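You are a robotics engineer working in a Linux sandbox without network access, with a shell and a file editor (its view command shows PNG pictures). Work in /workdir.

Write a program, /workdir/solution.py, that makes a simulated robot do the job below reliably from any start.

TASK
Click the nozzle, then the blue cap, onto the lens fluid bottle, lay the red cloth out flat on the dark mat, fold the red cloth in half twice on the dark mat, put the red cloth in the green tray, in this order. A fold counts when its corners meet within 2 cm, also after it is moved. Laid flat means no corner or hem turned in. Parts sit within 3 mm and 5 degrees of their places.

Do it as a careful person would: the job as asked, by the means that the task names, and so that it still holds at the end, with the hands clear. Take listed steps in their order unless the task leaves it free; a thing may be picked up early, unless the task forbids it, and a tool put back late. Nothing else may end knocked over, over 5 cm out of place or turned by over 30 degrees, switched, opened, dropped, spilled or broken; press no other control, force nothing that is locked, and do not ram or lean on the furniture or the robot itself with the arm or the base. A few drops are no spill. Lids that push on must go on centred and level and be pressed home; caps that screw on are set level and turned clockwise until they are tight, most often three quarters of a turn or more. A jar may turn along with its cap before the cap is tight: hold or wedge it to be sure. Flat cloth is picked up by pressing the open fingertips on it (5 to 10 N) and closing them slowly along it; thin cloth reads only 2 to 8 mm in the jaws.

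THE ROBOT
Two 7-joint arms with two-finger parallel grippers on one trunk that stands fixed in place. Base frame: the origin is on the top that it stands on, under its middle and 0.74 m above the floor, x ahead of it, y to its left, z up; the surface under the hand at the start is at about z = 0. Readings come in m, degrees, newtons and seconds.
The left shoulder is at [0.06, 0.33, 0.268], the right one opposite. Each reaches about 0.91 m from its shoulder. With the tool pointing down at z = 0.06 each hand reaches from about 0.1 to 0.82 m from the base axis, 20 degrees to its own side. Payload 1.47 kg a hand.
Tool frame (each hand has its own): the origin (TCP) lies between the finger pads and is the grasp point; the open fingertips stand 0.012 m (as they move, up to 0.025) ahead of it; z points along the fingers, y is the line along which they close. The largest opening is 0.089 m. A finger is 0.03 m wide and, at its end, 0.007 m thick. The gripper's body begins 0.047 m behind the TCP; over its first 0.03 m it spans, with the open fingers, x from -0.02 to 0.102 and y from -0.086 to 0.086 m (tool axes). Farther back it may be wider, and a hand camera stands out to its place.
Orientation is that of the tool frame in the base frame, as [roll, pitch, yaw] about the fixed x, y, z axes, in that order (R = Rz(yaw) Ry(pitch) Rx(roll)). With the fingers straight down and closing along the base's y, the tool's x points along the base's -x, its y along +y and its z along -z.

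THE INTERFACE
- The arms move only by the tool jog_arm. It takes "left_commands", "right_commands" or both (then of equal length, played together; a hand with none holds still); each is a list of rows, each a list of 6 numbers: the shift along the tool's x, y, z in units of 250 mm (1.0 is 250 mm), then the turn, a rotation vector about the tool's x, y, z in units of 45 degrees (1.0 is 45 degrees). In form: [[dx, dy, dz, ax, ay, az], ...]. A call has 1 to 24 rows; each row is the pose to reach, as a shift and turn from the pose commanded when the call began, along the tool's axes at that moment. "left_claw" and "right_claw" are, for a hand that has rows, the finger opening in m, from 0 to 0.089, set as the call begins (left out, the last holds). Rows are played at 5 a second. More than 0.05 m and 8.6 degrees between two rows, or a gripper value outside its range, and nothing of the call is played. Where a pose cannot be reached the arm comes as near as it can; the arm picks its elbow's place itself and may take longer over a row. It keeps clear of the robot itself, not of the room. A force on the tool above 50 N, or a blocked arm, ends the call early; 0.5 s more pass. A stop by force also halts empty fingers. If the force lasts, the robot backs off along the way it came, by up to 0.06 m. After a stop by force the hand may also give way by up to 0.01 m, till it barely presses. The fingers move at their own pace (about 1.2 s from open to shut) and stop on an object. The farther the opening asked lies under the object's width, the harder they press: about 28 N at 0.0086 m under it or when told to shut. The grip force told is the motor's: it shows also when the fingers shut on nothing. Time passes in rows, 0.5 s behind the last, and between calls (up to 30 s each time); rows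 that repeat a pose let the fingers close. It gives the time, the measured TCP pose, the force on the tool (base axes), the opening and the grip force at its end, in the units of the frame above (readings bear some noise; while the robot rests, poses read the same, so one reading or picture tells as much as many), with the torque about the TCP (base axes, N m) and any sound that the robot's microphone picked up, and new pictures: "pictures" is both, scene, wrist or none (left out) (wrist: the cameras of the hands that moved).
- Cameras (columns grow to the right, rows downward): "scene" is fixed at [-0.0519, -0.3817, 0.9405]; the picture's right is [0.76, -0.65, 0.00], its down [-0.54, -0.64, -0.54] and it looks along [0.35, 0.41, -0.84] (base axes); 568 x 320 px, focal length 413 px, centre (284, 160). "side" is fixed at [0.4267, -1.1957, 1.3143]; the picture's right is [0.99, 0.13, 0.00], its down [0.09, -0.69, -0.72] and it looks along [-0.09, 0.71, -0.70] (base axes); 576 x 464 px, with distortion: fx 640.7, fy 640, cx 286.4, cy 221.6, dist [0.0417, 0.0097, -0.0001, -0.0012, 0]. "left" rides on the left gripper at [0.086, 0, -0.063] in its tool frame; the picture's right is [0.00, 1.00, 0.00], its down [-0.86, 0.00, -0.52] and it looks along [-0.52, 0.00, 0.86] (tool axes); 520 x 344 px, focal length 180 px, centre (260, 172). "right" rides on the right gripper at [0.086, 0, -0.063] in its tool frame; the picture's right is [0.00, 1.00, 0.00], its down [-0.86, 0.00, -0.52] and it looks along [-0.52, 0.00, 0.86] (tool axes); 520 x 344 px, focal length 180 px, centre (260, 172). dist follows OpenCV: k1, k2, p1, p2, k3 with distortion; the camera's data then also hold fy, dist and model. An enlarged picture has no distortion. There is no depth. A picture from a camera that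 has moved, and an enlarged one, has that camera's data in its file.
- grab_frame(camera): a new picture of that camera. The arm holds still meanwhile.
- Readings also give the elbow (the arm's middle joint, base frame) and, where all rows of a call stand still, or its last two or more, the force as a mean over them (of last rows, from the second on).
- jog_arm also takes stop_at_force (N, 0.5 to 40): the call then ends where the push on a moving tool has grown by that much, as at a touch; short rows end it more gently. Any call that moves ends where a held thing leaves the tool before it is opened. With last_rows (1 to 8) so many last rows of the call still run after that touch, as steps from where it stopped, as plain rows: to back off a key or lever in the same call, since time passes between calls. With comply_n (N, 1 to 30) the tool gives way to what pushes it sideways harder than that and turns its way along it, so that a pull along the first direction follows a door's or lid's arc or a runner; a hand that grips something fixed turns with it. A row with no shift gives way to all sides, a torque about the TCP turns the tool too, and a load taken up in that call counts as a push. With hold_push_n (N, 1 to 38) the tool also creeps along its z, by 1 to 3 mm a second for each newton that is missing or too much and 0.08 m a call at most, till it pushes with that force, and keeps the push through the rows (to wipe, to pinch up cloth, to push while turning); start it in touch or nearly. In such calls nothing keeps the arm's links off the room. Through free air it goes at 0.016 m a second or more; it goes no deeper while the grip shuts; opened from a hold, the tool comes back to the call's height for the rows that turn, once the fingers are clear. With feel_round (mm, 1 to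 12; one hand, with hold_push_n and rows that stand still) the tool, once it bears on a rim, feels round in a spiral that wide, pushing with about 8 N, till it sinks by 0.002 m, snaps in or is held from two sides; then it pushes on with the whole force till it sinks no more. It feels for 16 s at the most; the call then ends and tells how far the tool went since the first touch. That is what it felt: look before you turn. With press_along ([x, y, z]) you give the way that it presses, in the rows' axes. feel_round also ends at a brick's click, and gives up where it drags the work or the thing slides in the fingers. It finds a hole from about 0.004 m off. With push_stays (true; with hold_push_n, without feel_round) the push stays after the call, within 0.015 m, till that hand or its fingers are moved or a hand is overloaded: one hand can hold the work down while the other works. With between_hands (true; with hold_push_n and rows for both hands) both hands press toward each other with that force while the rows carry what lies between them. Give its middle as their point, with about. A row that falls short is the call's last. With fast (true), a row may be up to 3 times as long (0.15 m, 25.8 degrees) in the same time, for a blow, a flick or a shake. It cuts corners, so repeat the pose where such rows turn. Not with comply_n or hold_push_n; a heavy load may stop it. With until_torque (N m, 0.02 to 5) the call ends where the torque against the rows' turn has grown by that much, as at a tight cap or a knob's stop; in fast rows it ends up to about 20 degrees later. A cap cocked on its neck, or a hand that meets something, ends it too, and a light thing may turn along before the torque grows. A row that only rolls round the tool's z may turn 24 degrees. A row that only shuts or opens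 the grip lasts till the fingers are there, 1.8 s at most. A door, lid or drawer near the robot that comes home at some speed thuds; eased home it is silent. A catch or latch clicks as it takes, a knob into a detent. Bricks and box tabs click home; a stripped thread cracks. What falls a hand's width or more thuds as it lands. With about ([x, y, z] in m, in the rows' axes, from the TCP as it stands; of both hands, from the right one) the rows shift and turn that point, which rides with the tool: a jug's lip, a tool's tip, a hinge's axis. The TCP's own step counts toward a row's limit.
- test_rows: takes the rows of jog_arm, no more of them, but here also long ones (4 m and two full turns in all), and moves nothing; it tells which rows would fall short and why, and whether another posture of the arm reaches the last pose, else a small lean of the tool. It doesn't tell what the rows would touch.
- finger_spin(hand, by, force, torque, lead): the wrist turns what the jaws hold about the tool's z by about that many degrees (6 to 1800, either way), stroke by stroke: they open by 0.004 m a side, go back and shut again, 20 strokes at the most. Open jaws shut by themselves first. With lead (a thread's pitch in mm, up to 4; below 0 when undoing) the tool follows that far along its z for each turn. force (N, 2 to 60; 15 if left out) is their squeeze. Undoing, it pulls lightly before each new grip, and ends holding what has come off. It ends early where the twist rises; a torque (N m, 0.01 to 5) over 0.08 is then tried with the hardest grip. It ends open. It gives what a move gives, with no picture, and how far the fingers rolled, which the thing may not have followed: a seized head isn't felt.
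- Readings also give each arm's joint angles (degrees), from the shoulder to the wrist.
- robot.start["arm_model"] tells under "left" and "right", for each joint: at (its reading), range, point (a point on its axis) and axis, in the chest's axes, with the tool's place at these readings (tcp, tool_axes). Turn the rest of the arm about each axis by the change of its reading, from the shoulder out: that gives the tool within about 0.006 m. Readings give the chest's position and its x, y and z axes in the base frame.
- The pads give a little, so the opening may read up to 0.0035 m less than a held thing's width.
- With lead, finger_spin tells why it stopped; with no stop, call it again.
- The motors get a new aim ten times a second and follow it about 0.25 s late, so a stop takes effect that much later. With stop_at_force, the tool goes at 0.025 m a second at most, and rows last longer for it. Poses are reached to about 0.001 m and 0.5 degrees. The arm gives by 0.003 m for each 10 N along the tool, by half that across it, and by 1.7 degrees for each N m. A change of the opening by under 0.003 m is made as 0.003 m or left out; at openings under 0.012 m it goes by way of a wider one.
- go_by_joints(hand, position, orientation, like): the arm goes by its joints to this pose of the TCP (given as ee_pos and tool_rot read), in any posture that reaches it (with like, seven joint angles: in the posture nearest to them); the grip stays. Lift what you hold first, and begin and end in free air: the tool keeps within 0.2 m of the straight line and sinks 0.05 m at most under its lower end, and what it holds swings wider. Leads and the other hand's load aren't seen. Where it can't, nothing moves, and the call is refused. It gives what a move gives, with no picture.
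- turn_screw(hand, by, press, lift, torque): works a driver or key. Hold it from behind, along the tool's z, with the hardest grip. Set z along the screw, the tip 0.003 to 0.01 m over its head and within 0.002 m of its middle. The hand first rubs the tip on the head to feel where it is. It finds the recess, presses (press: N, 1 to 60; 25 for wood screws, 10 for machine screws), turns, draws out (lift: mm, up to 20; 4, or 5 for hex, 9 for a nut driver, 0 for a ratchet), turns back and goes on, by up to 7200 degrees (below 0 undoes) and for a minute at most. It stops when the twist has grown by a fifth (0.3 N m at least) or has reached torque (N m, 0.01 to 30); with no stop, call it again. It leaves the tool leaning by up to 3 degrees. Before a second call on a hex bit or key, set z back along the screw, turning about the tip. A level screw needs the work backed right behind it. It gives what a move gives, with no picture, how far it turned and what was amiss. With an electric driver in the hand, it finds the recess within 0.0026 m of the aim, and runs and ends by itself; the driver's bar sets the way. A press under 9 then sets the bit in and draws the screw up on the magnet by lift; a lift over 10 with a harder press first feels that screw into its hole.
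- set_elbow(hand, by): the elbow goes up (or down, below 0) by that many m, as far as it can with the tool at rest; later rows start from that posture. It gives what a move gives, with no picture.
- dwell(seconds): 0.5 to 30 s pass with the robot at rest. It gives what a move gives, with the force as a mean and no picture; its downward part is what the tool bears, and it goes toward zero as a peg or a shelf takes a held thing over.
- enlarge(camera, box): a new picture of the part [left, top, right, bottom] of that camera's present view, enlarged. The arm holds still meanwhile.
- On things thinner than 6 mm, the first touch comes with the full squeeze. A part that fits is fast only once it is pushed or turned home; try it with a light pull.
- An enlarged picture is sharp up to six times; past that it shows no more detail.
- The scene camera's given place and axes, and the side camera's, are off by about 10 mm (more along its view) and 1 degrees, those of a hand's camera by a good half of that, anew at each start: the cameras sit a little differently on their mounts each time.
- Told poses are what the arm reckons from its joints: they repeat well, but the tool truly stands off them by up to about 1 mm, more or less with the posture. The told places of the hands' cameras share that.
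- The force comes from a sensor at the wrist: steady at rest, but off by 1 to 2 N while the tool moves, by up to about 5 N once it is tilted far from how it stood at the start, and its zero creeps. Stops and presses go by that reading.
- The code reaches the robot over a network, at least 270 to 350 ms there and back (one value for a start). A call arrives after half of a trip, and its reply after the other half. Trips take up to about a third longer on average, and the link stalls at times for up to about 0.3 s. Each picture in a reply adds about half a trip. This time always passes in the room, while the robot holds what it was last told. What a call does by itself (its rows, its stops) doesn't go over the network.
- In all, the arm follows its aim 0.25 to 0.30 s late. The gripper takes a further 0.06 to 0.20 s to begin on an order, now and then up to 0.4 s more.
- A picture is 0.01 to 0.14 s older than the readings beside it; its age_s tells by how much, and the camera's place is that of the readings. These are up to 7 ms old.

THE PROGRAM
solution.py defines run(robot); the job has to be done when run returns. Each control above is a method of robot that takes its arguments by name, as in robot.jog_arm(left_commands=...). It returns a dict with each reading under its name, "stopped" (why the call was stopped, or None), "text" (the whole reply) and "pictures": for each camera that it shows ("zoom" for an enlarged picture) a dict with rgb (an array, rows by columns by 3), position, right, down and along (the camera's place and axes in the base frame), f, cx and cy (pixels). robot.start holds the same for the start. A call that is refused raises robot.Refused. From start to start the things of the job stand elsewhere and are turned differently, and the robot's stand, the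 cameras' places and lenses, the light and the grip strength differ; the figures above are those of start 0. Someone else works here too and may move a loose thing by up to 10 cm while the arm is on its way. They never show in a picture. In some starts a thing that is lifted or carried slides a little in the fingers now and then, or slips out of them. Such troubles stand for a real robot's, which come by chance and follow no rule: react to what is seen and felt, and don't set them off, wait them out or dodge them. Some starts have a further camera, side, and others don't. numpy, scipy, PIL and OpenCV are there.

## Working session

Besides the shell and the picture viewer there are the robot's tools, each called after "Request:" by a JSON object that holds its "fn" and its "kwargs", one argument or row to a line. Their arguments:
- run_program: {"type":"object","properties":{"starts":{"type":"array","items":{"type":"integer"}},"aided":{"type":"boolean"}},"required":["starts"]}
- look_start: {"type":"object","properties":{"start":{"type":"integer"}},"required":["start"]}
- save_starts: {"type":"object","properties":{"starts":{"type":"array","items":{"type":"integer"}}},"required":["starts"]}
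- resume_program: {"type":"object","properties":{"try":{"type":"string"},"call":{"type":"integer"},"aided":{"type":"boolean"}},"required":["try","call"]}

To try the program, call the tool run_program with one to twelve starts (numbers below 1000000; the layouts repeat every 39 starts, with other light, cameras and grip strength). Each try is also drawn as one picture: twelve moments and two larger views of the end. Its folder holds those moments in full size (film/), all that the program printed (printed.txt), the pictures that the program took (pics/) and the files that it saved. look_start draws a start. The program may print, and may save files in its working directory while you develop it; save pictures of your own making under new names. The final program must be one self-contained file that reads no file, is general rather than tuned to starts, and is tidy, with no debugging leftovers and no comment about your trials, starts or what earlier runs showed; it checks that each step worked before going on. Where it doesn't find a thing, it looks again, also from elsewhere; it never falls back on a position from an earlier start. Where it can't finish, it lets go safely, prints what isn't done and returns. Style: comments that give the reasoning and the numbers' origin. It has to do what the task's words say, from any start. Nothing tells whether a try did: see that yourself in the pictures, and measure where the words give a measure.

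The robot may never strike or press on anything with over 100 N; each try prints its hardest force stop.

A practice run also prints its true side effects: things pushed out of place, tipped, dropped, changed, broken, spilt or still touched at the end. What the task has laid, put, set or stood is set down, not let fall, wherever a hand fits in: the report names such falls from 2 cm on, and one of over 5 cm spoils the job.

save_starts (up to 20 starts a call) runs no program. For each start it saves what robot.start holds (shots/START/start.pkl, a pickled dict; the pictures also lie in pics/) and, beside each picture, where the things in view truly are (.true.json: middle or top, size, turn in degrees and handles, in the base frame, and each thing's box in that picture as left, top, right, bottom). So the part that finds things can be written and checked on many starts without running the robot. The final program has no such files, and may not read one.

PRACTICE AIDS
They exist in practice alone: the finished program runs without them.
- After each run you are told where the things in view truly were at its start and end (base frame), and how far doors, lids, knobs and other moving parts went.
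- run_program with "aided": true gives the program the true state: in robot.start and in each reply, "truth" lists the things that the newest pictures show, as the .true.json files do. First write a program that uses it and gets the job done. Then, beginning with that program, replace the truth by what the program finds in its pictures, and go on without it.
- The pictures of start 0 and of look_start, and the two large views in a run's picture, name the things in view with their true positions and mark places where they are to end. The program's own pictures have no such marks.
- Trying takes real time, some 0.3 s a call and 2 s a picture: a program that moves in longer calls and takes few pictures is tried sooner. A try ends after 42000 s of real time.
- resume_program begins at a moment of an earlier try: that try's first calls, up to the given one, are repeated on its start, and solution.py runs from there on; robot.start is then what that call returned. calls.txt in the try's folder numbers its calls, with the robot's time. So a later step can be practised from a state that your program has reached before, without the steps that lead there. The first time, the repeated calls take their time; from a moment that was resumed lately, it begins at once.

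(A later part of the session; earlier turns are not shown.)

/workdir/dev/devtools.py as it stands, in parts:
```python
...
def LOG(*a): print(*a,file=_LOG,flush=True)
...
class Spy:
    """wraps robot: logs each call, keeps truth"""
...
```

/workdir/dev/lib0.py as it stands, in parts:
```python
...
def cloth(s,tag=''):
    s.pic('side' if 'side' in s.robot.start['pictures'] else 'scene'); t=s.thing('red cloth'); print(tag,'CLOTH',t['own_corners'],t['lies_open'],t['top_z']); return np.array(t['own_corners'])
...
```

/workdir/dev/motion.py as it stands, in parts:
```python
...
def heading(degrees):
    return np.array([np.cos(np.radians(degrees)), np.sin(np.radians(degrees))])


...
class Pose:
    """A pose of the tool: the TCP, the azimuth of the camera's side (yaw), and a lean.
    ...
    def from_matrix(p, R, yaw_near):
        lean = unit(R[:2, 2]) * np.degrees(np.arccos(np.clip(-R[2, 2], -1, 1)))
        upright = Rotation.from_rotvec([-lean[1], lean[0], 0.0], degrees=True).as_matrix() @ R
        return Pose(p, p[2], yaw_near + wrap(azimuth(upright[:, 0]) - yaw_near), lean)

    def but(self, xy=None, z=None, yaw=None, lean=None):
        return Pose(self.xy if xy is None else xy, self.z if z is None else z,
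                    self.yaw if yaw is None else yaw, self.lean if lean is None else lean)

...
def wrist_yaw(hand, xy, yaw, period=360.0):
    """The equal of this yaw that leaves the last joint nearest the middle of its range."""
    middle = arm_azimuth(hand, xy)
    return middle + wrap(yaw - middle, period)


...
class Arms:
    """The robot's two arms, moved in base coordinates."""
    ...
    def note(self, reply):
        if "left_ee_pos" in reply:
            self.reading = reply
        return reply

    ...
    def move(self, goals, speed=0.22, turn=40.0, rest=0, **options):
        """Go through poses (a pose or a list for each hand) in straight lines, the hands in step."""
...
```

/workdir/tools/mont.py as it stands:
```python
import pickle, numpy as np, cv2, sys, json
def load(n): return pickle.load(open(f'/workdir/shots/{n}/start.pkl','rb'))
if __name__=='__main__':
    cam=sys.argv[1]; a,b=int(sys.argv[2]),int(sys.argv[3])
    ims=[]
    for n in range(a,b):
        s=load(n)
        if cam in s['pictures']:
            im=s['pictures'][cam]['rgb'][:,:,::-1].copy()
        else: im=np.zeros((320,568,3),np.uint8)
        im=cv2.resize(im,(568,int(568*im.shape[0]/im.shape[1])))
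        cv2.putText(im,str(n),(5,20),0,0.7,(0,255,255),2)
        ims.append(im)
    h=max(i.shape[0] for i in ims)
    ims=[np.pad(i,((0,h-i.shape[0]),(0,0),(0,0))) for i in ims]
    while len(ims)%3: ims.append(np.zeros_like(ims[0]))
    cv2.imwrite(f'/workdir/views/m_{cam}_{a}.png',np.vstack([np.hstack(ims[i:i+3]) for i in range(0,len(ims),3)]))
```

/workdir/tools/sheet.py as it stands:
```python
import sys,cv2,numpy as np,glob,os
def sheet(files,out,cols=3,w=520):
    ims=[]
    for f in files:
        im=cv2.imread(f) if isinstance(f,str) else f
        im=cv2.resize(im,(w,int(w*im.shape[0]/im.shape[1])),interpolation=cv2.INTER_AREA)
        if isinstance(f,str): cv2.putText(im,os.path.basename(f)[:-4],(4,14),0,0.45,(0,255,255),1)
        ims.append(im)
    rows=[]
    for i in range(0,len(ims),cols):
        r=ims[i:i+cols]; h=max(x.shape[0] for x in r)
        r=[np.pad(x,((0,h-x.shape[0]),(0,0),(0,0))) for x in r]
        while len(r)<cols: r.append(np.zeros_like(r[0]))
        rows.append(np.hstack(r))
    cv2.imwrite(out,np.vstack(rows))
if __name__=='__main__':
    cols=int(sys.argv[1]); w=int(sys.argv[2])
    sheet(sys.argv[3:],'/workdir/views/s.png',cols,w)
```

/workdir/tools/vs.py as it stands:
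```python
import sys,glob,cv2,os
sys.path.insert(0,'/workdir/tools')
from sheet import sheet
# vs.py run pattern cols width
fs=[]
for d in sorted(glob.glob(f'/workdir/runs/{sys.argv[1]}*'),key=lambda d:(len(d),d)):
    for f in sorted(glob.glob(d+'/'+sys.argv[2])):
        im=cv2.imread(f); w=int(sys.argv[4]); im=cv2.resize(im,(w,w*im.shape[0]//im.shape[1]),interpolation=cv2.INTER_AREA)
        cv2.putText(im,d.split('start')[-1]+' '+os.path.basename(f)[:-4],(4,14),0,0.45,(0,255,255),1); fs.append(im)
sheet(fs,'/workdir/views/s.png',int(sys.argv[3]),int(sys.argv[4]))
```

View /workdir/views/s.png

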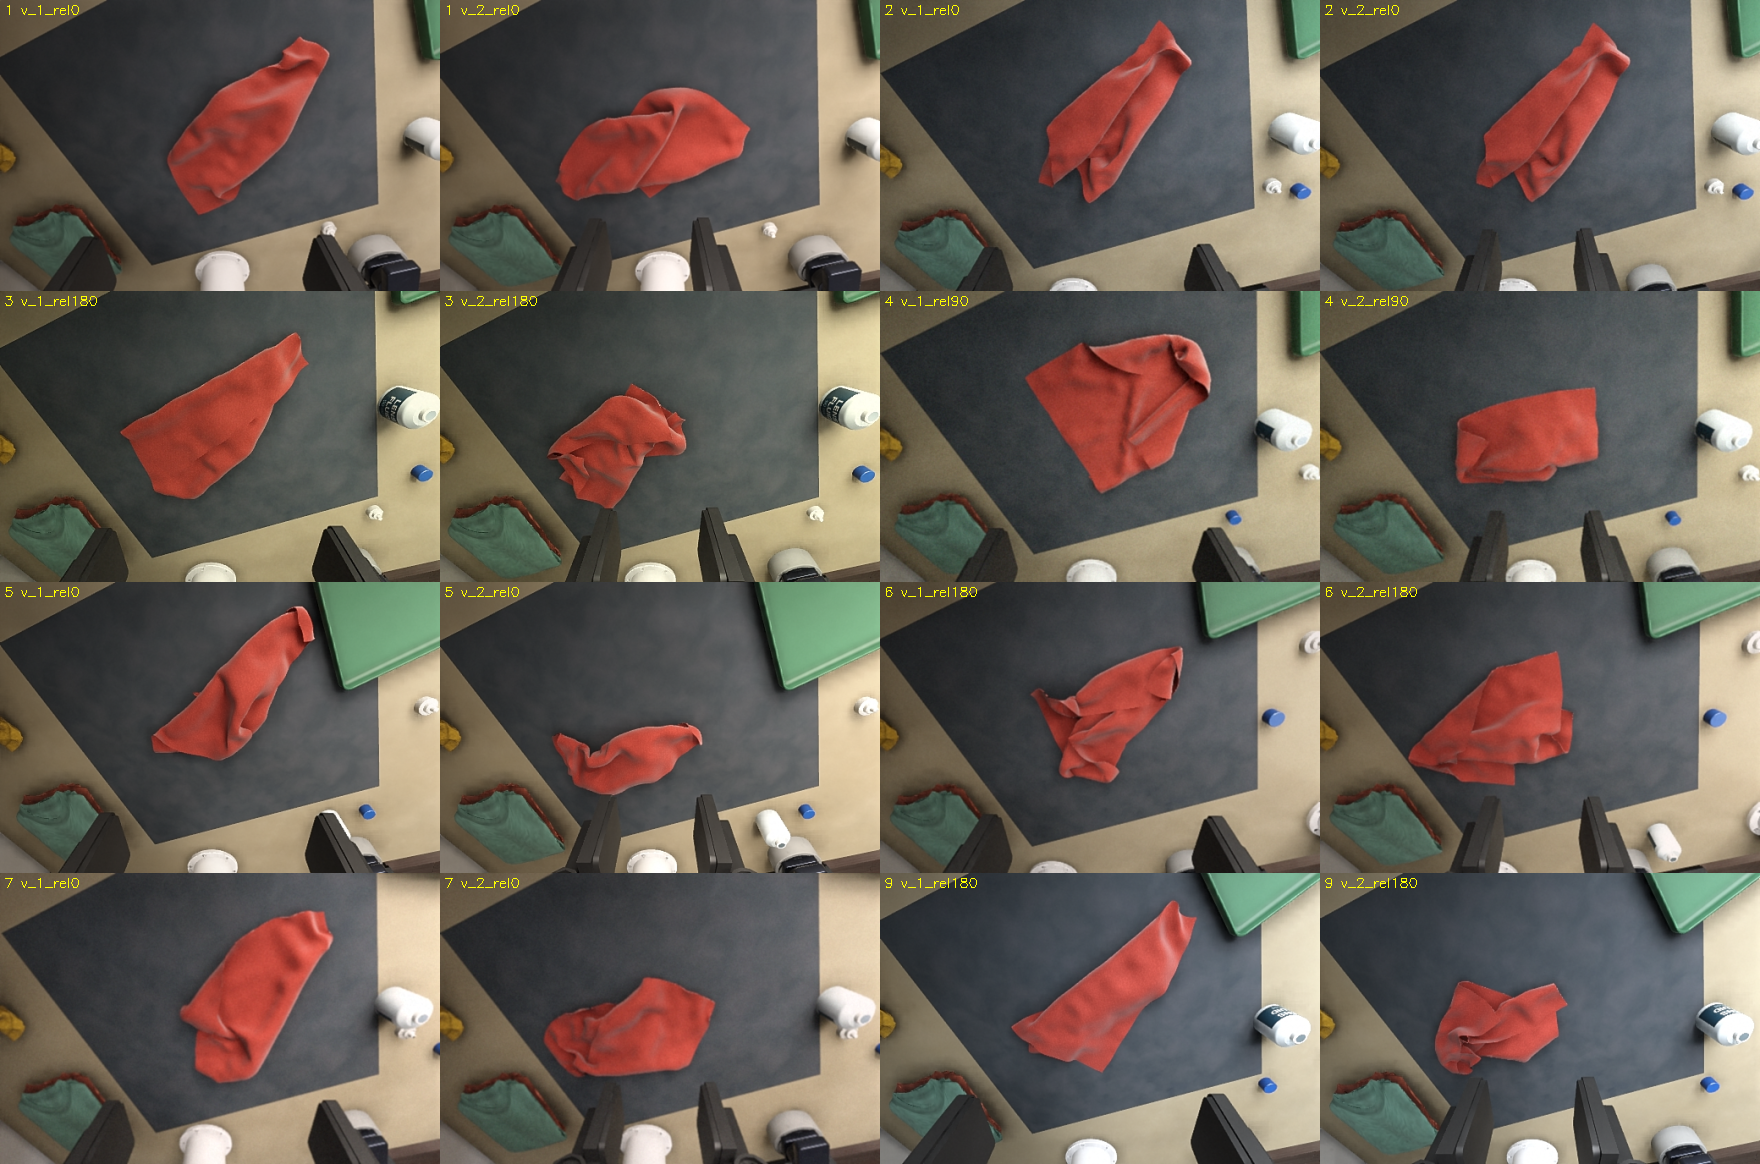

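```bash
cd /workdir; python3 - <<'E'
import cv2,numpy as np
a=cv2.imread('runs/007_start4/v_1_rel90.png')[40:250,150:420]; b=cv2.imread('runs/007_start6/v_2_rel180.png')[60:270,80:350]
cv2.imwrite('views/s.png',cv2.resize(np.hstack([a,b]),None,fx=3,fy=3,interpolation=cv2.INTER_CUBIC))
E
grep -hE "hold_push|stopped|reach" runs/007_start{1,2,5}/log.txt | cut -c1-250; tail -n1 -q runs/007_start*/log.txt >/dev/null; grep -h real runs/007_start1/log.txt | tail -1 | cut -c1-60
```

```text
  #5 jog_arm t9.4 real9 {'stop_at_force': 3} | r n7 [0.2933, -0.311, 0.0248] F[-0.4, 0.1, 2.8] w0.0401 g0.2 stopped in row 6 (right hand): the force on the tool changed by as much as was asked; the commanded pose now lies on the row's line, as far al
  #6 jog_arm t12.6 real19 {'hold_push_n': 7, 'right_claw': 0.0} | r n2 [0.294, -0.3108, 0.0254] F[-2.6, -0.5, 14.7] w0.0019 g28.0 
  #21 jog_arm t51.0 real94 {'stop_at_force': 3} | l n7 [0.2496, 0.3008, 0.0254] F[-0.3, 0.0, 2.1] w0.0403 g0.0 stopped in row 6 (left hand): the force on the tool changed by as much as was asked; the commanded pose now lies on the row's line, as far 
  #22 jog_arm t57.1 real113 {'hold_push_n': 7, 'left_claw': 0.0} | l n2 [0.2504, 0.3006, 0.0259] F[0.1, 0.0, 6.7] w0.0024 g4.7 
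  #5 jog_arm t10.0 real11 {'stop_at_force': 3} | r n7 [0.2729, -0.4593, 0.0262] F[0.1, -0.2, 1.5] w0.0401 g0.1 stopped in row 5 (right hand): the force on the tool changed by as much as was asked; the commanded pose now lies on the row's line, as far
  #6 jog_arm t12.7 real20 {'hold_push_n': 7, 'right_claw': 0.0} | r n2 [0.2739, -0.4593, 0.0269] F[0.7, 0.4, 4.9] w0.0101 g27.9 
  #21 jog_arm t43.6 real88 {'stop_at_force': 3} | l n7 [0.3799, 0.215, 0.0257] F[-0.1, 0.0, 2.6] w0.0401 g0.1 stopped in row 6 (left hand): the force on the tool changed by as much as was asked; the commanded pose now lies on the row's line, as far a
  #22 jog_arm t46.3 real96 {'hold_push_n': 7, 'left_claw': 0.0} | l n2 [0.3807, 0.2143, 0.0258] F[-0.8, 0.0, 6.2] w0.0 g21.3 
  #5 jog_arm t8.7 real8 {'stop_at_force': 3} | r n7 [0.3638, -0.3182, 0.0254] F[-0.3, 0.3, 1.8] w0.0405 g0.6 stopped in row 6 (right hand): the force on the tool changed by as much as was asked; the commanded pose now lies on the row's line, as far a
  #6 jog_arm t10.7 real14 {'hold_push_n': 7, 'right_claw': 0.0} | r n2 [0.3656, -0.3186, 0.0257] F[-1.1, 0.0, 7.4] w0.0021 g27.4 
  #21 jog_arm t43.9 real93 {'stop_at_force': 3} | l n7 [0.4006, 0.239, 0.0269] F[-0.1, -0.1, 0.8] w0.04 g0.6 stopped in row 5 (left hand): the force on the tool changed by as much as was asked; the commanded pose now lies on the row's line, as far al
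  #22 jog_arm t49.9 real121 {'hold_push_n': 7, 'left_claw': 0.0} | l n2 [0.4015, 0.2386, 0.027] F[0.5, 0.3, 7.2] w0.0028 g8.3 
  #31 jog_arm t80.2 real170 {'fast': True} | l n5 [0.4111, 0
```

View /workdir/views/s.png

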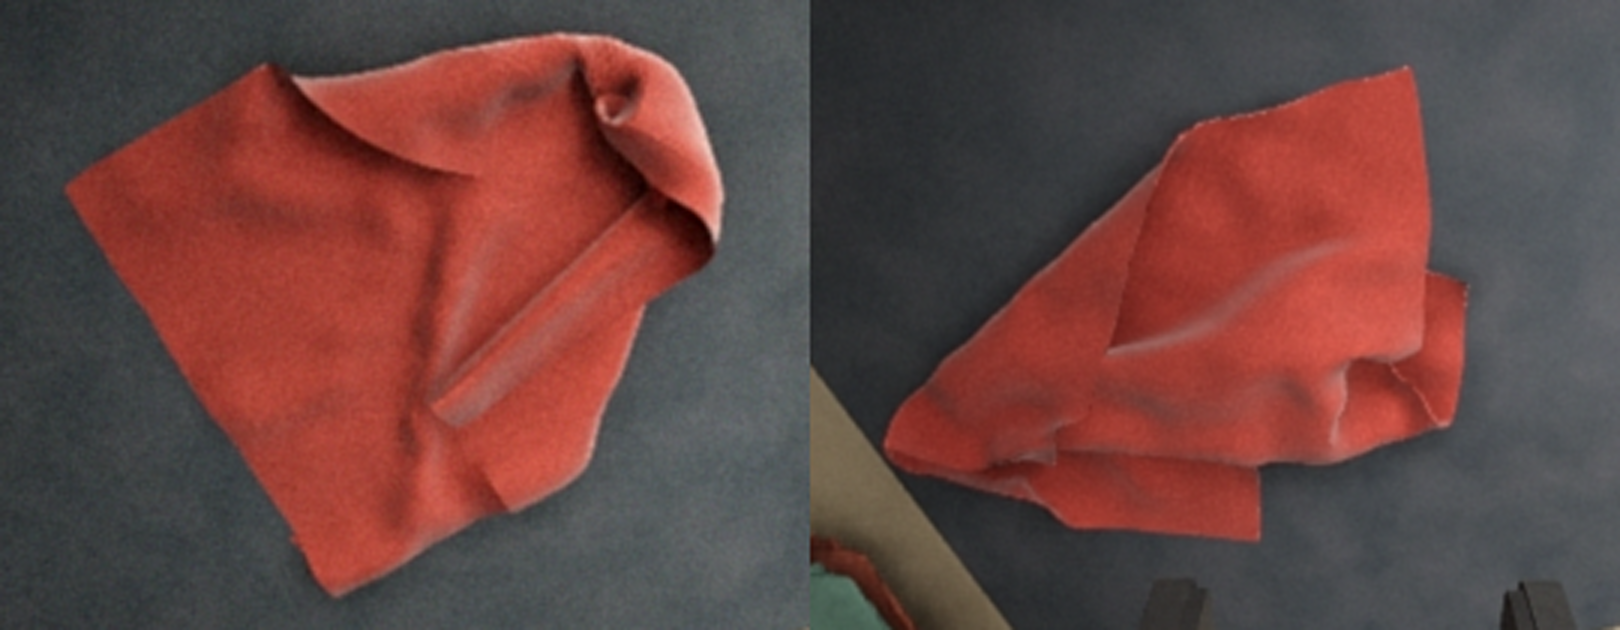

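```bash
cd /workdir
cat > dev/vision.py <<'E'

CAMERA_IN_TOOL = np.array([0.086, 0.0, -0.063])


class Picture:
    """A picture and its camera; the mount's error (turn, then shift, in camera axes) is taken out."""

    def __init__(self, data, mount=np.zeros(6)):
        self.data = data
        self.rgb = data["rgb"]
        told = np.stack([data["right"], data["down"], data["along"]], axis=1).astype(float)
        told = Rotation.from_matrix(told).as_matrix()
        self.axes = told @ Rotation.from_rotvec(mount[:3]).as_matrix()
        self.position = np.asarray(data["position"], float) + told @ mount[3:]
        self.f = float(data["f"])
        # The told centre counts from the picture's edge, array indices from the first pixel's middle.
        self.centre = np.array([data["cx"], data["cy"]], float) - 0.5

    def project(self, points):
        local = (np.asarray(points, float) - self.position) @ self.axes
        return self.centre + self.f * local[..., :2] / np.maximum(local[..., 2:], 1e-4)

    def ray(self, pixels):
        flat = (np.asarray(pixels, float) - self.centre) / self.f
        return np.concatenate([flat, np.ones_like(flat[..., :1])], axis=-1) @ self.axes.T

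    def on_plane(self, pixels, z):
        """Where the rays of these pixels meet the level plane at height z (x and y)."""
        ray = self.ray(pixels)
        return self.position[:2] + ray[..., :2] * (z - self.position[2]) / ray[..., 2:]

    def shows(self, pixels, margin=1):
        height, width = self.rgb.shape[:2]
        return ((pixels[..., 0] >= margin) & (pixels[..., 0] <= width - 1 - margin)
                & (pixels[..., 1] >= margin) & (pixels[..., 1] <= height - 1 - margin))

    def clear_of_fingers(self, pixels):
        """False for the wedge low in a hand camera's view that the open fingers can cover."""
        flat = (pixels - self.centre) / self.f
        u, v = np.abs(flat[..., 0]), flat[..., 1]
        return (v < 0.19) | ((u < 0.33) & (v < 0.6))

    def sample(self, pixels):
        """Colours (floats) at these pixels; black outside the picture."""
        shape = pixels.shape[:-1]
        flat = pixels.reshape(-1, 2)
        planes = [ndimage.map_coordinates(self.rgb[..., k], [flat[:, 1], flat[:, 0]], order=1, output=float)
                  for k in range(3)]
        return np.stack(planes, axis=-1).reshape(*shape, 3)


def at_height(xy, z):
    xy = np.asarray(xy, float)
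    return np.concatenate([xy, np.full_like(xy[..., :1], z)], axis=-1)


class Plan:
    """A picture redrawn as seen from straight above, for things at height z; columns run along x."""

    def __init__(self, picture, low, high, step, z=0.0):
        self.low, self.step = np.asarray(low, float), step
        x, y = np.meshgrid(np.arange(low[0], high[0], step), np.arange(low[1], high[1], step))
        pixels = picture.project(at_height(np.stack([x, y], axis=-1), z))
        self.seen = picture.shows(pixels) & picture.clear_of_fingers(pixels)
        self.rgb = cv2.remap(picture.rgb.astype(np.float32), pixels.astype(np.float32), None, cv2.INTER_LINEAR)

    def place(self, cells):
        return self.low + np.asarray(cells, float) * self.step

    def cell(self, xy):
        return (np.asarray(xy, float) - self.low) / self.step


def camera_over(hand, xy, height, yaw, lean=15.0):
    """The pose that puts the hand's camera over xy.

    The camera looks 31 degrees toward the fingers; with a lean of 15 degrees it sees about 29
    degrees to either side of straight down before the picture ends or the fingers begin.
    """
    pose = Pose(xy, height, wrist_yaw(hand, xy, yaw), heading(yaw) * lean)
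    p = pose.p - pose.R @ CAMERA_IN_TOOL
    return pose.but(xy=p, z=p[2])
E
cat > dev/x2.py <<'E'
PARK={'left':Pose((0.25,0.50),0.30,-20),'right':Pose((0.30,-0.33),0.30,0)}
def run(robot):
    a=Arms(Spy(robot)); pics=[]
    F=dict(speed=0.3,turn=80,fast=True,rest=2)
    a.move(PARK,**F)
    def shot(h,xy,z,yaw):
        a.move({h:camera_over(h,xy,z,yaw)},**F)
        pics.append((h,a.note(a.robot.grab_frame(camera=h))['pictures'][h]))
    shot('right',(0.36,-0.25),0.45,0)
    shot('right',(0.36,0.0),0.36,-80)
    shot('right',(0.26,-0.03),0.40,10)
    shot('right',(0.28,0.03),0.42,100)
    shot('right',(0.36,0.03),0.30,170)
    a.move({'right':PARK['right']},**F)
    shot('left',(0.38,0.18),0.45,0)
    shot('left',(0.36,0.12),0.36,-100)
    shot('left',(0.38,0.25),0.40,90)
    pickle.dump(dict(pics=pics,truth=a.robot.truth,start=robot.start['pictures']),open('survey.pkl','wb'))
E
cat dev/motion.py dev/vision.py dev/devtools.py dev/x2.py > solution.py; python3 - <<'E'
import sys; sys.path.insert(0,'/workdir/tools')
from mont import load
import numpy as np, cv2
# where do the open fingers lie in the hand pictures?
acc=np.max([load(n)['pictures'][h]['rgb'].max(2) for n in range(39) for h in ('left','right')],0)
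m=acc<150
im=cv2.cvtColor(acc,cv2.COLOR_GRAY2BGR)
v,u=np.mgrid[:344,:520]; U=np.abs(u-259.5)/180.4; V=(v-171.5)/180.4
ok=(V<0.19)|((U<0.33)&(V<0.6)); im[~ok,2]=255
cv2.imwrite('views/s.png',im)
E
```

```text
(no output)
```

View /workdir/views/s.png

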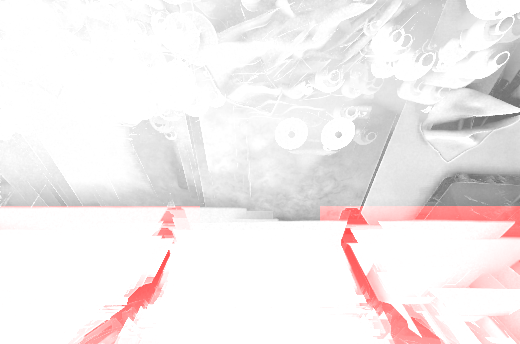

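Request:
{"fn": "run_program", "kwargs": {
  "starts": [5,6,13,15,20,21,25,30],
  "aided": true
}}

```text
start 5: the program ran to its end; ended at 32 s after 18 calls; force stops 0; side effects: none; picture: runs/008_start5/film.png
truly, at the start (base frame, m): lens fluid bottle middle [0.129, 0.038, 0.037], turned -63.0 degrees; white dropper nozzle middle [0.327, -0.136, 0.014], turned 64.0 degrees; blue dropper cap middle [0.128, -0.04, 0.01], turned -149.0 degrees; red cloth middle [0.27, -0.279, 0.014], its own corners [[0.184, -0.219, 0.001], [0.226, -0.3, 0.001], [0.275, -0.408, 0.001], [0.384, -0.327, 0.001]], 28% lying open; dark mat top [0.405, 0.18, 0.0], turned 90.0 degrees; cloth tray top [0.523, -0.09, 0.004], turned -84.0 degrees; green tray middle [0.523, -0.09, 0.011], turned -84.0 degrees
truly, at the end (base frame, m): lens fluid bottle middle [0.129, 0.038, 0.037], turned -63.0 degrees; white dropper nozzle middle [0.327, -0.136, 0.014], turned 64.0 degrees; blue dropper cap middle [0.128, -0.04, 0.01], turned -149.0 degrees; red cloth middle [0.27, -0.279, 0.014], its own corners [[0.184, -0.219, 0.001], [0.226, -0.3, 0.001], [0.275, -0.408, 0.001], [0.384, -0.327, 0.001]], 28% lying open; dark mat top [0.405, 0.18, 0.0], turned 90.0 degrees; cloth tray top [0.523, -0.09, 0.004], turned -84.0 degrees; nylon glide ring middle [0.12, -0.545, 0.006], turned 90.0 degrees; pegged wooden platter middle [0.305, -0.62, 0.019], turned -90.0 degrees; green tray middle [0.523, -0.09, 0.011], turned -84.0 degrees

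start 6: the program ran to its end; ended at 32 s after 18 calls; force stops 0; side effects: none; picture: runs/008_start6/film.png
truly, at the start (base frame, m): lens fluid bottle middle [0.087, -0.083, 0.037], turned -135.0 degrees; white dropper nozzle middle [0.427, -0.238, 0.014], turned -159.0 degrees; blue dropper cap middle [0.332, -0.188, 0.01], turned -167.0 degrees; red cloth middle [0.278, -0.404, 0.015], its own corners [[0.204, -0.356, 0.004], [0.234, -0.415, 0.001], [0.267, -0.542, 0.002], [0.395, -0.456, 0.001]], 29% lying open; dark mat top [0.405, 0.08, 0.0], turned 90.0 degrees; cloth tray top [0.594, -0.203, 0.004], turned -88.0 degrees; green tray middle [0.594, -0.203, 0.011], turned -88.0 degrees
truly, at the end (base frame, m): lens fluid bottle middle [0.087, -0.083, 0.037], turned -135.0 degrees; white dropper nozzle middle [0.427, -0.238, 0.014], turned -159.0 degrees; blue dropper cap middle [0.332, -0.188, 0.01], turned -167.0 degrees; red cloth middle [0.278, -0.404, 0.015], its own corners [[0.204, -0.356, 0.004], [0.234, -0.415, 0.001], [0.267, -0.542, 0.002], [0.395, -0.456, 0.001]], 29% lying open; dark mat top [0.405, 0.08, 0.0], turned 90.0 degrees; cloth tray top [0.594, -0.203, 0.004], turned -88.0 degrees; folded green t-shirt middle [0.305, 0.451, 0.03], turned -89.0 degrees; folded orange t-shirt middle [0.311, 0.457, 0.01], turned -91.0 degrees; green tray middle [0.594, -0.203, 0.011], turned -88.0 degrees

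start 13: the program ran to its end; ended at 33 s after 18 calls; force stops 0; side effects: none; picture: runs/008_start13/film.png
truly, at the start (base frame, m): lens fluid bottle middle [0.074, -0.145, 0.037], turned -53.0 degrees; white dropper nozzle middle [0.221, -0.095, 0.014], turned -164.0 degrees; blue dropper cap middle [0.138, -0.162, 0.01], turned 97.0 degrees; red cloth middle [0.253, -0.249, 0.016], its own corners [[0.167, -0.185, 0.01], [0.219, -0.231, 0.001], [0.233, -0.377, 0.001], [0.378, -0.242, 0.001]], 31% lying open; dark mat top [0.355, 0.23, 0.0], turned 90.0 degrees; cloth tray top [0.546, -0.085, 0.004], turned -80.0 degrees; green tray middle [0.546, -0.085, 0.011], turned -80.0 degrees
truly, at the end (base frame, m): lens fluid bottle middle [0.074, -0.145, 0.037], turned -53.0 degrees; white dropper nozzle middle [0.221, -0.095, 0.014], turned -164.0 degrees; blue dropper cap middle [0.138, -0.162, 0.01], turned 97.0 degrees; red cloth middle [0.253, -0.249, 0.016], its own corners [[0.167, -0.185, 0.01], [0.219, -0.231, 0.001], [0.233, -0.377, 0.001], [0.378, -0.242, 0.001]], 31% lying open; dark mat top [0.355, 0.23, 0.0], turned 90.0 degrees; cloth tray top [0.546, -0.085, 0.004], turned -80.0 degrees; pegged wooden platter middle [0.255, -0.57, 0.019], turned -90.0 degrees; nylon glide ring middle [0.07, -0.495, 0.006], turned 90.0 degrees; green tray middle [0.546, -0.085, 0.011], turned -80.0 degrees

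start 15: the program ran to its end; ended at 33 s after 18 calls; force stops 0; side effects: none; picture: runs/008_start15/film.png
truly, at the start (base frame, m): lens fluid bottle middle [0.134, -0.22, 0.037], turned 87.0 degrees; white dropper nozzle middle [0.225, -0.201, 0.014], turned -90.0 degrees; blue dropper cap middle [0.09, -0.108, 0.01], turned 108.0 degrees; red cloth middle [0.253, -0.349, 0.016], its own corners [[0.167, -0.285, 0.01], [0.219, -0.331, 0.001], [0.233, -0.477, 0.001], [0.378, -0.342, 0.001]], 31% lying open; dark mat top [0.355, 0.13, 0.0], turned 90.0 degrees; cloth tray top [0.478, -0.17, 0.004], turned -106.0 degrees; green tray middle [0.478, -0.17, 0.011], turned -106.0 degrees; pegged wooden platter middle [0.255, -0.67, 0.019], turned -90.0 degrees
truly, at the end (base frame, m): lens fluid bottle middle [0.134, -0.22, 0.037], turned 87.0 degrees; white dropper nozzle middle [0.225, -0.201, 0.014], turned -90.0 degrees; blue dropper cap middle [0.09, -0.108, 0.01], turned 108.0 degrees; red cloth middle [0.253, -0.349, 0.016], its own corners [[0.167, -0.285, 0.01], [0.219, -0.331, 0.001], [0.233, -0.477, 0.001], [0.378, -0.342, 0.001]], 31% lying open; dark mat top [0.355, 0.13, 0.0], turned 90.0 degrees; cloth tray top [0.478, -0.17, 0.004], turned -106.0 degrees; green tray middle [0.478, -0.17, 0.011], turned -106.0 degrees; folded green t-shirt middle [0.255, 0.501, 0.03], turned -89.0 degrees

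start 20: the program ran to its end; ended at 31 s after 18 calls; force stops 0; side effects: none; picture: runs/008_start20/film.png
truly, at the start (base frame, m): lens fluid bottle middle [0.197, -0.103, 0.037], turned -117.0 degrees; white dropper nozzle middle [0.064, 0.121, 0.014], turned 164.0 degrees; blue dropper cap middle [0.327, -0.097, 0.01], turned -135.0 degrees; red cloth middle [0.253, -0.249, 0.016], its own corners [[0.167, -0.185, 0.01], [0.219, -0.231, 0.001], [0.233, -0.377, 0.001], [0.378, -0.242, 0.001]], 31% lying open; dark mat top [0.355, 0.23, 0.0], turned 90.0 degrees; cloth tray top [0.495, -0.1, 0.004], turned -78.0 degrees; green tray middle [0.495, -0.1, 0.011], turned -78.0 degrees
truly, at the end (base frame, m): lens fluid bottle middle [0.197, -0.103, 0.037], turned -117.0 degrees; white dropper nozzle middle [0.064, 0.121, 0.014], turned 164.0 degrees; blue dropper cap middle [0.327, -0.097, 0.01], turned -135.0 degrees; red cloth middle [0.253, -0.249, 0.016], its own corners [[0.167, -0.185, 0.01], [0.219, -0.231, 0.001], [0.233, -0.377, 0.001], [0.378, -0.242, 0.001]], 31% lying open; dark mat top [0.355, 0.23, 0.0], turned 90.0 degrees; cloth tray top [0.495, -0.1, 0.004], turned -78.0 degrees; pegged wooden platter middle [0.255, -0.57, 0.019], turned -90.0 degrees; nylon glide ring middle [0.07, -0.495, 0.006], turned 90.0 degrees; green tray middle [0.495, -0.1, 0.011], turned -78.0 degrees

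start 21: the program ran to its end; ended at 33 s after 18 calls; force stops 0; side effects: none; picture: runs/008_start21/film.png
truly, at the start (base frame, m): lens fluid bottle middle [0.028, -0.099, 0.037], turned -138.0 degrees; white dropper nozzle middle [0.317, -0.109, 0.014], turned -106.0 degrees; blue dropper cap middle [0.2, -0.09, 0.01], turned 28.0 degrees; red cloth middle [0.266, -0.307, 0.017], its own corners [[0.186, -0.239, 0.006], [0.224, -0.316, 0.001], [0.254, -0.434, 0.001], [0.366, -0.292, 0.001]], 30% lying open; dark mat top [0.405, 0.18, 0.0], turned 90.0 degrees; cloth tray top [0.546, -0.159, 0.004], turned -110.0 degrees; pegged wooden platter middle [0.305, -0.62, 0.019], turned -90.0 degrees; green tray middle [0.546, -0.159, 0.011], turned -110.0 degrees; nylon glide ring middle [0.12, -0.545, 0.006], turned 90.0 degrees
truly, at the end (base frame, m): lens fluid bottle middle [0.028, -0.099, 0.037], turned -138.0 degrees; white dropper nozzle middle [0.317, -0.109, 0.014], turned -106.0 degrees; blue dropper cap middle [0.2, -0.09, 0.01], turned 28.0 degrees; red cloth middle [0.266, -0.307, 0.017], its own corners [[0.186, -0.239, 0.006], [0.224, -0.316, 0.001], [0.254, -0.434, 0.001], [0.366, -0.292, 0.001]], 30% lying open; dark mat top [0.405, 0.18, 0.0], turned 90.0 degrees; cloth tray top [0.546, -0.159, 0.004], turned -110.0 degrees; nylon glide ring middle [0.12, -0.545, 0.006], turned 90.0 degrees; pegged wooden platter middle [0.305, -0.62, 0.019], turned -90.0 degrees; green tray middle [0.546, -0.159, 0.011], turned -110.0 degrees

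start 25: the program ran to its end; ended at 32 s after 18 calls; force stops 0; side effects: none; picture: runs/008_start25/film.png
truly, at the start (base frame, m): lens fluid bottle middle [0.306, -0.036, 0.037], turned 66.0 degrees; white dropper nozzle middle [0.059, 0.089, 0.014], turned 155.0 degrees; blue dropper cap middle [0.316, -0.115, 0.01], turned -132.0 degrees; red cloth middle [0.221, -0.227, 0.017], its own corners [[0.149, -0.159, 0.001], [0.181, -0.246, 0.001], [0.21, -0.346, 0.001], [0.339, -0.263, 0.001]], 28% lying open; dark mat top [0.355, 0.23, 0.0], turned 90.0 degrees; cloth tray top [0.515, -0.124, 0.004], turned -70.0 degrees; green tray middle [0.515, -0.124, 0.011], turned -70.0 degrees; pegged wooden platter middle [0.255, -0.57, 0.019], turned -90.0 degrees
truly, at the end (base frame, m): lens fluid bottle middle [0.306, -0.036, 0.037], turned 66.0 degrees; white dropper nozzle middle [0.059, 0.089, 0.014], turned 155.0 degrees; blue dropper cap middle [0.316, -0.115, 0.01], turned -132.0 degrees; red cloth middle [0.221, -0.227, 0.017], its own corners [[0.149, -0.159, 0.001], [0.181, -0.246, 0.001], [0.21, -0.346, 0.001], [0.339, -0.263, 0.001]], 28% lying open; dark mat top [0.355, 0.23, 0.0], turned 90.0 degrees; cloth tray top [0.515, -0.124, 0.004], turned -70.0 degrees; pegged wooden platter middle [0.255, -0.57, 0.019], turned -90.0 degrees; nylon glide ring middle [0.07, -0.495, 0.006], turned 90.0 degrees; green tray middle [0.515, -0.124, 0.011], turned -70.0 degrees

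start 30: the program ran to its end; ended at 32 s after 18 calls; force stops 0; side effects: none; picture: runs/008_start30/film.png
truly, at the start (base frame, m): lens fluid bottle middle [0.123, -0.231, 0.037], turned -6.0 degrees; white dropper nozzle middle [0.243, -0.155, 0.014], turned 179.0 degrees; blue dropper cap middle [0.093, -0.019, 0.01], turned 173.0 degrees; red cloth middle [0.27, -0.357, 0.017], its own corners [[0.2, -0.29, 0.006], [0.227, -0.347, 0.001], [0.264, -0.483, 0.001], [0.262, -0.361, 0.033]], 22% lying open; dark mat top [0.405, 0.13, 0.0], turned 90.0 degrees; cloth tray top [0.446, -0.148, 0.004], turned -100.0 degrees; green tray middle [0.446, -0.148, 0.011], turned -100.0 degrees; pegged wooden platter middle [0.305, -0.67, 0.019], turned -90.0 degrees
truly, at the end (base frame, m): lens fluid bottle middle [0.123, -0.231, 0.037], turned -6.0 degrees; white dropper nozzle middle [0.243, -0.155, 0.014], turned 179.0 degrees; blue dropper cap middle [0.093, -0.019, 0.01], turned 173.0 degrees; red cloth middle [0.27, -0.357, 0.017], its own corners [[0.2, -0.29, 0.006], [0.227, -0.347, 0.001], [0.264, -0.483, 0.001], [0.262, -0.361, 0.033]], 22% lying open; dark mat top [0.405, 0.13, 0.0], turned 90.0 degrees; cloth tray top [0.446, -0.148, 0.004], turned -100.0 degrees; green tray middle [0.446, -0.148, 0.011], turned -100.0 degrees; nylon glide ring middle [0.12, -0.595, 0.006], turned 90.0 degrees; folded green t-shirt middle [0.305, 0.501, 0.03], turned -89.0 degrees; pegged wooden platter middle [0.305, -0.67, 0.019], turned -90.0 degrees
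```

```bash
cd /workdir; grep -h reach runs/008*/log.txt | cut -c1-250; python3 tools/sheet.py 4 440 $(ls runs/008_start{21,25}/pics/*.png | grep -v /000_)
```

```text
(no output)
```

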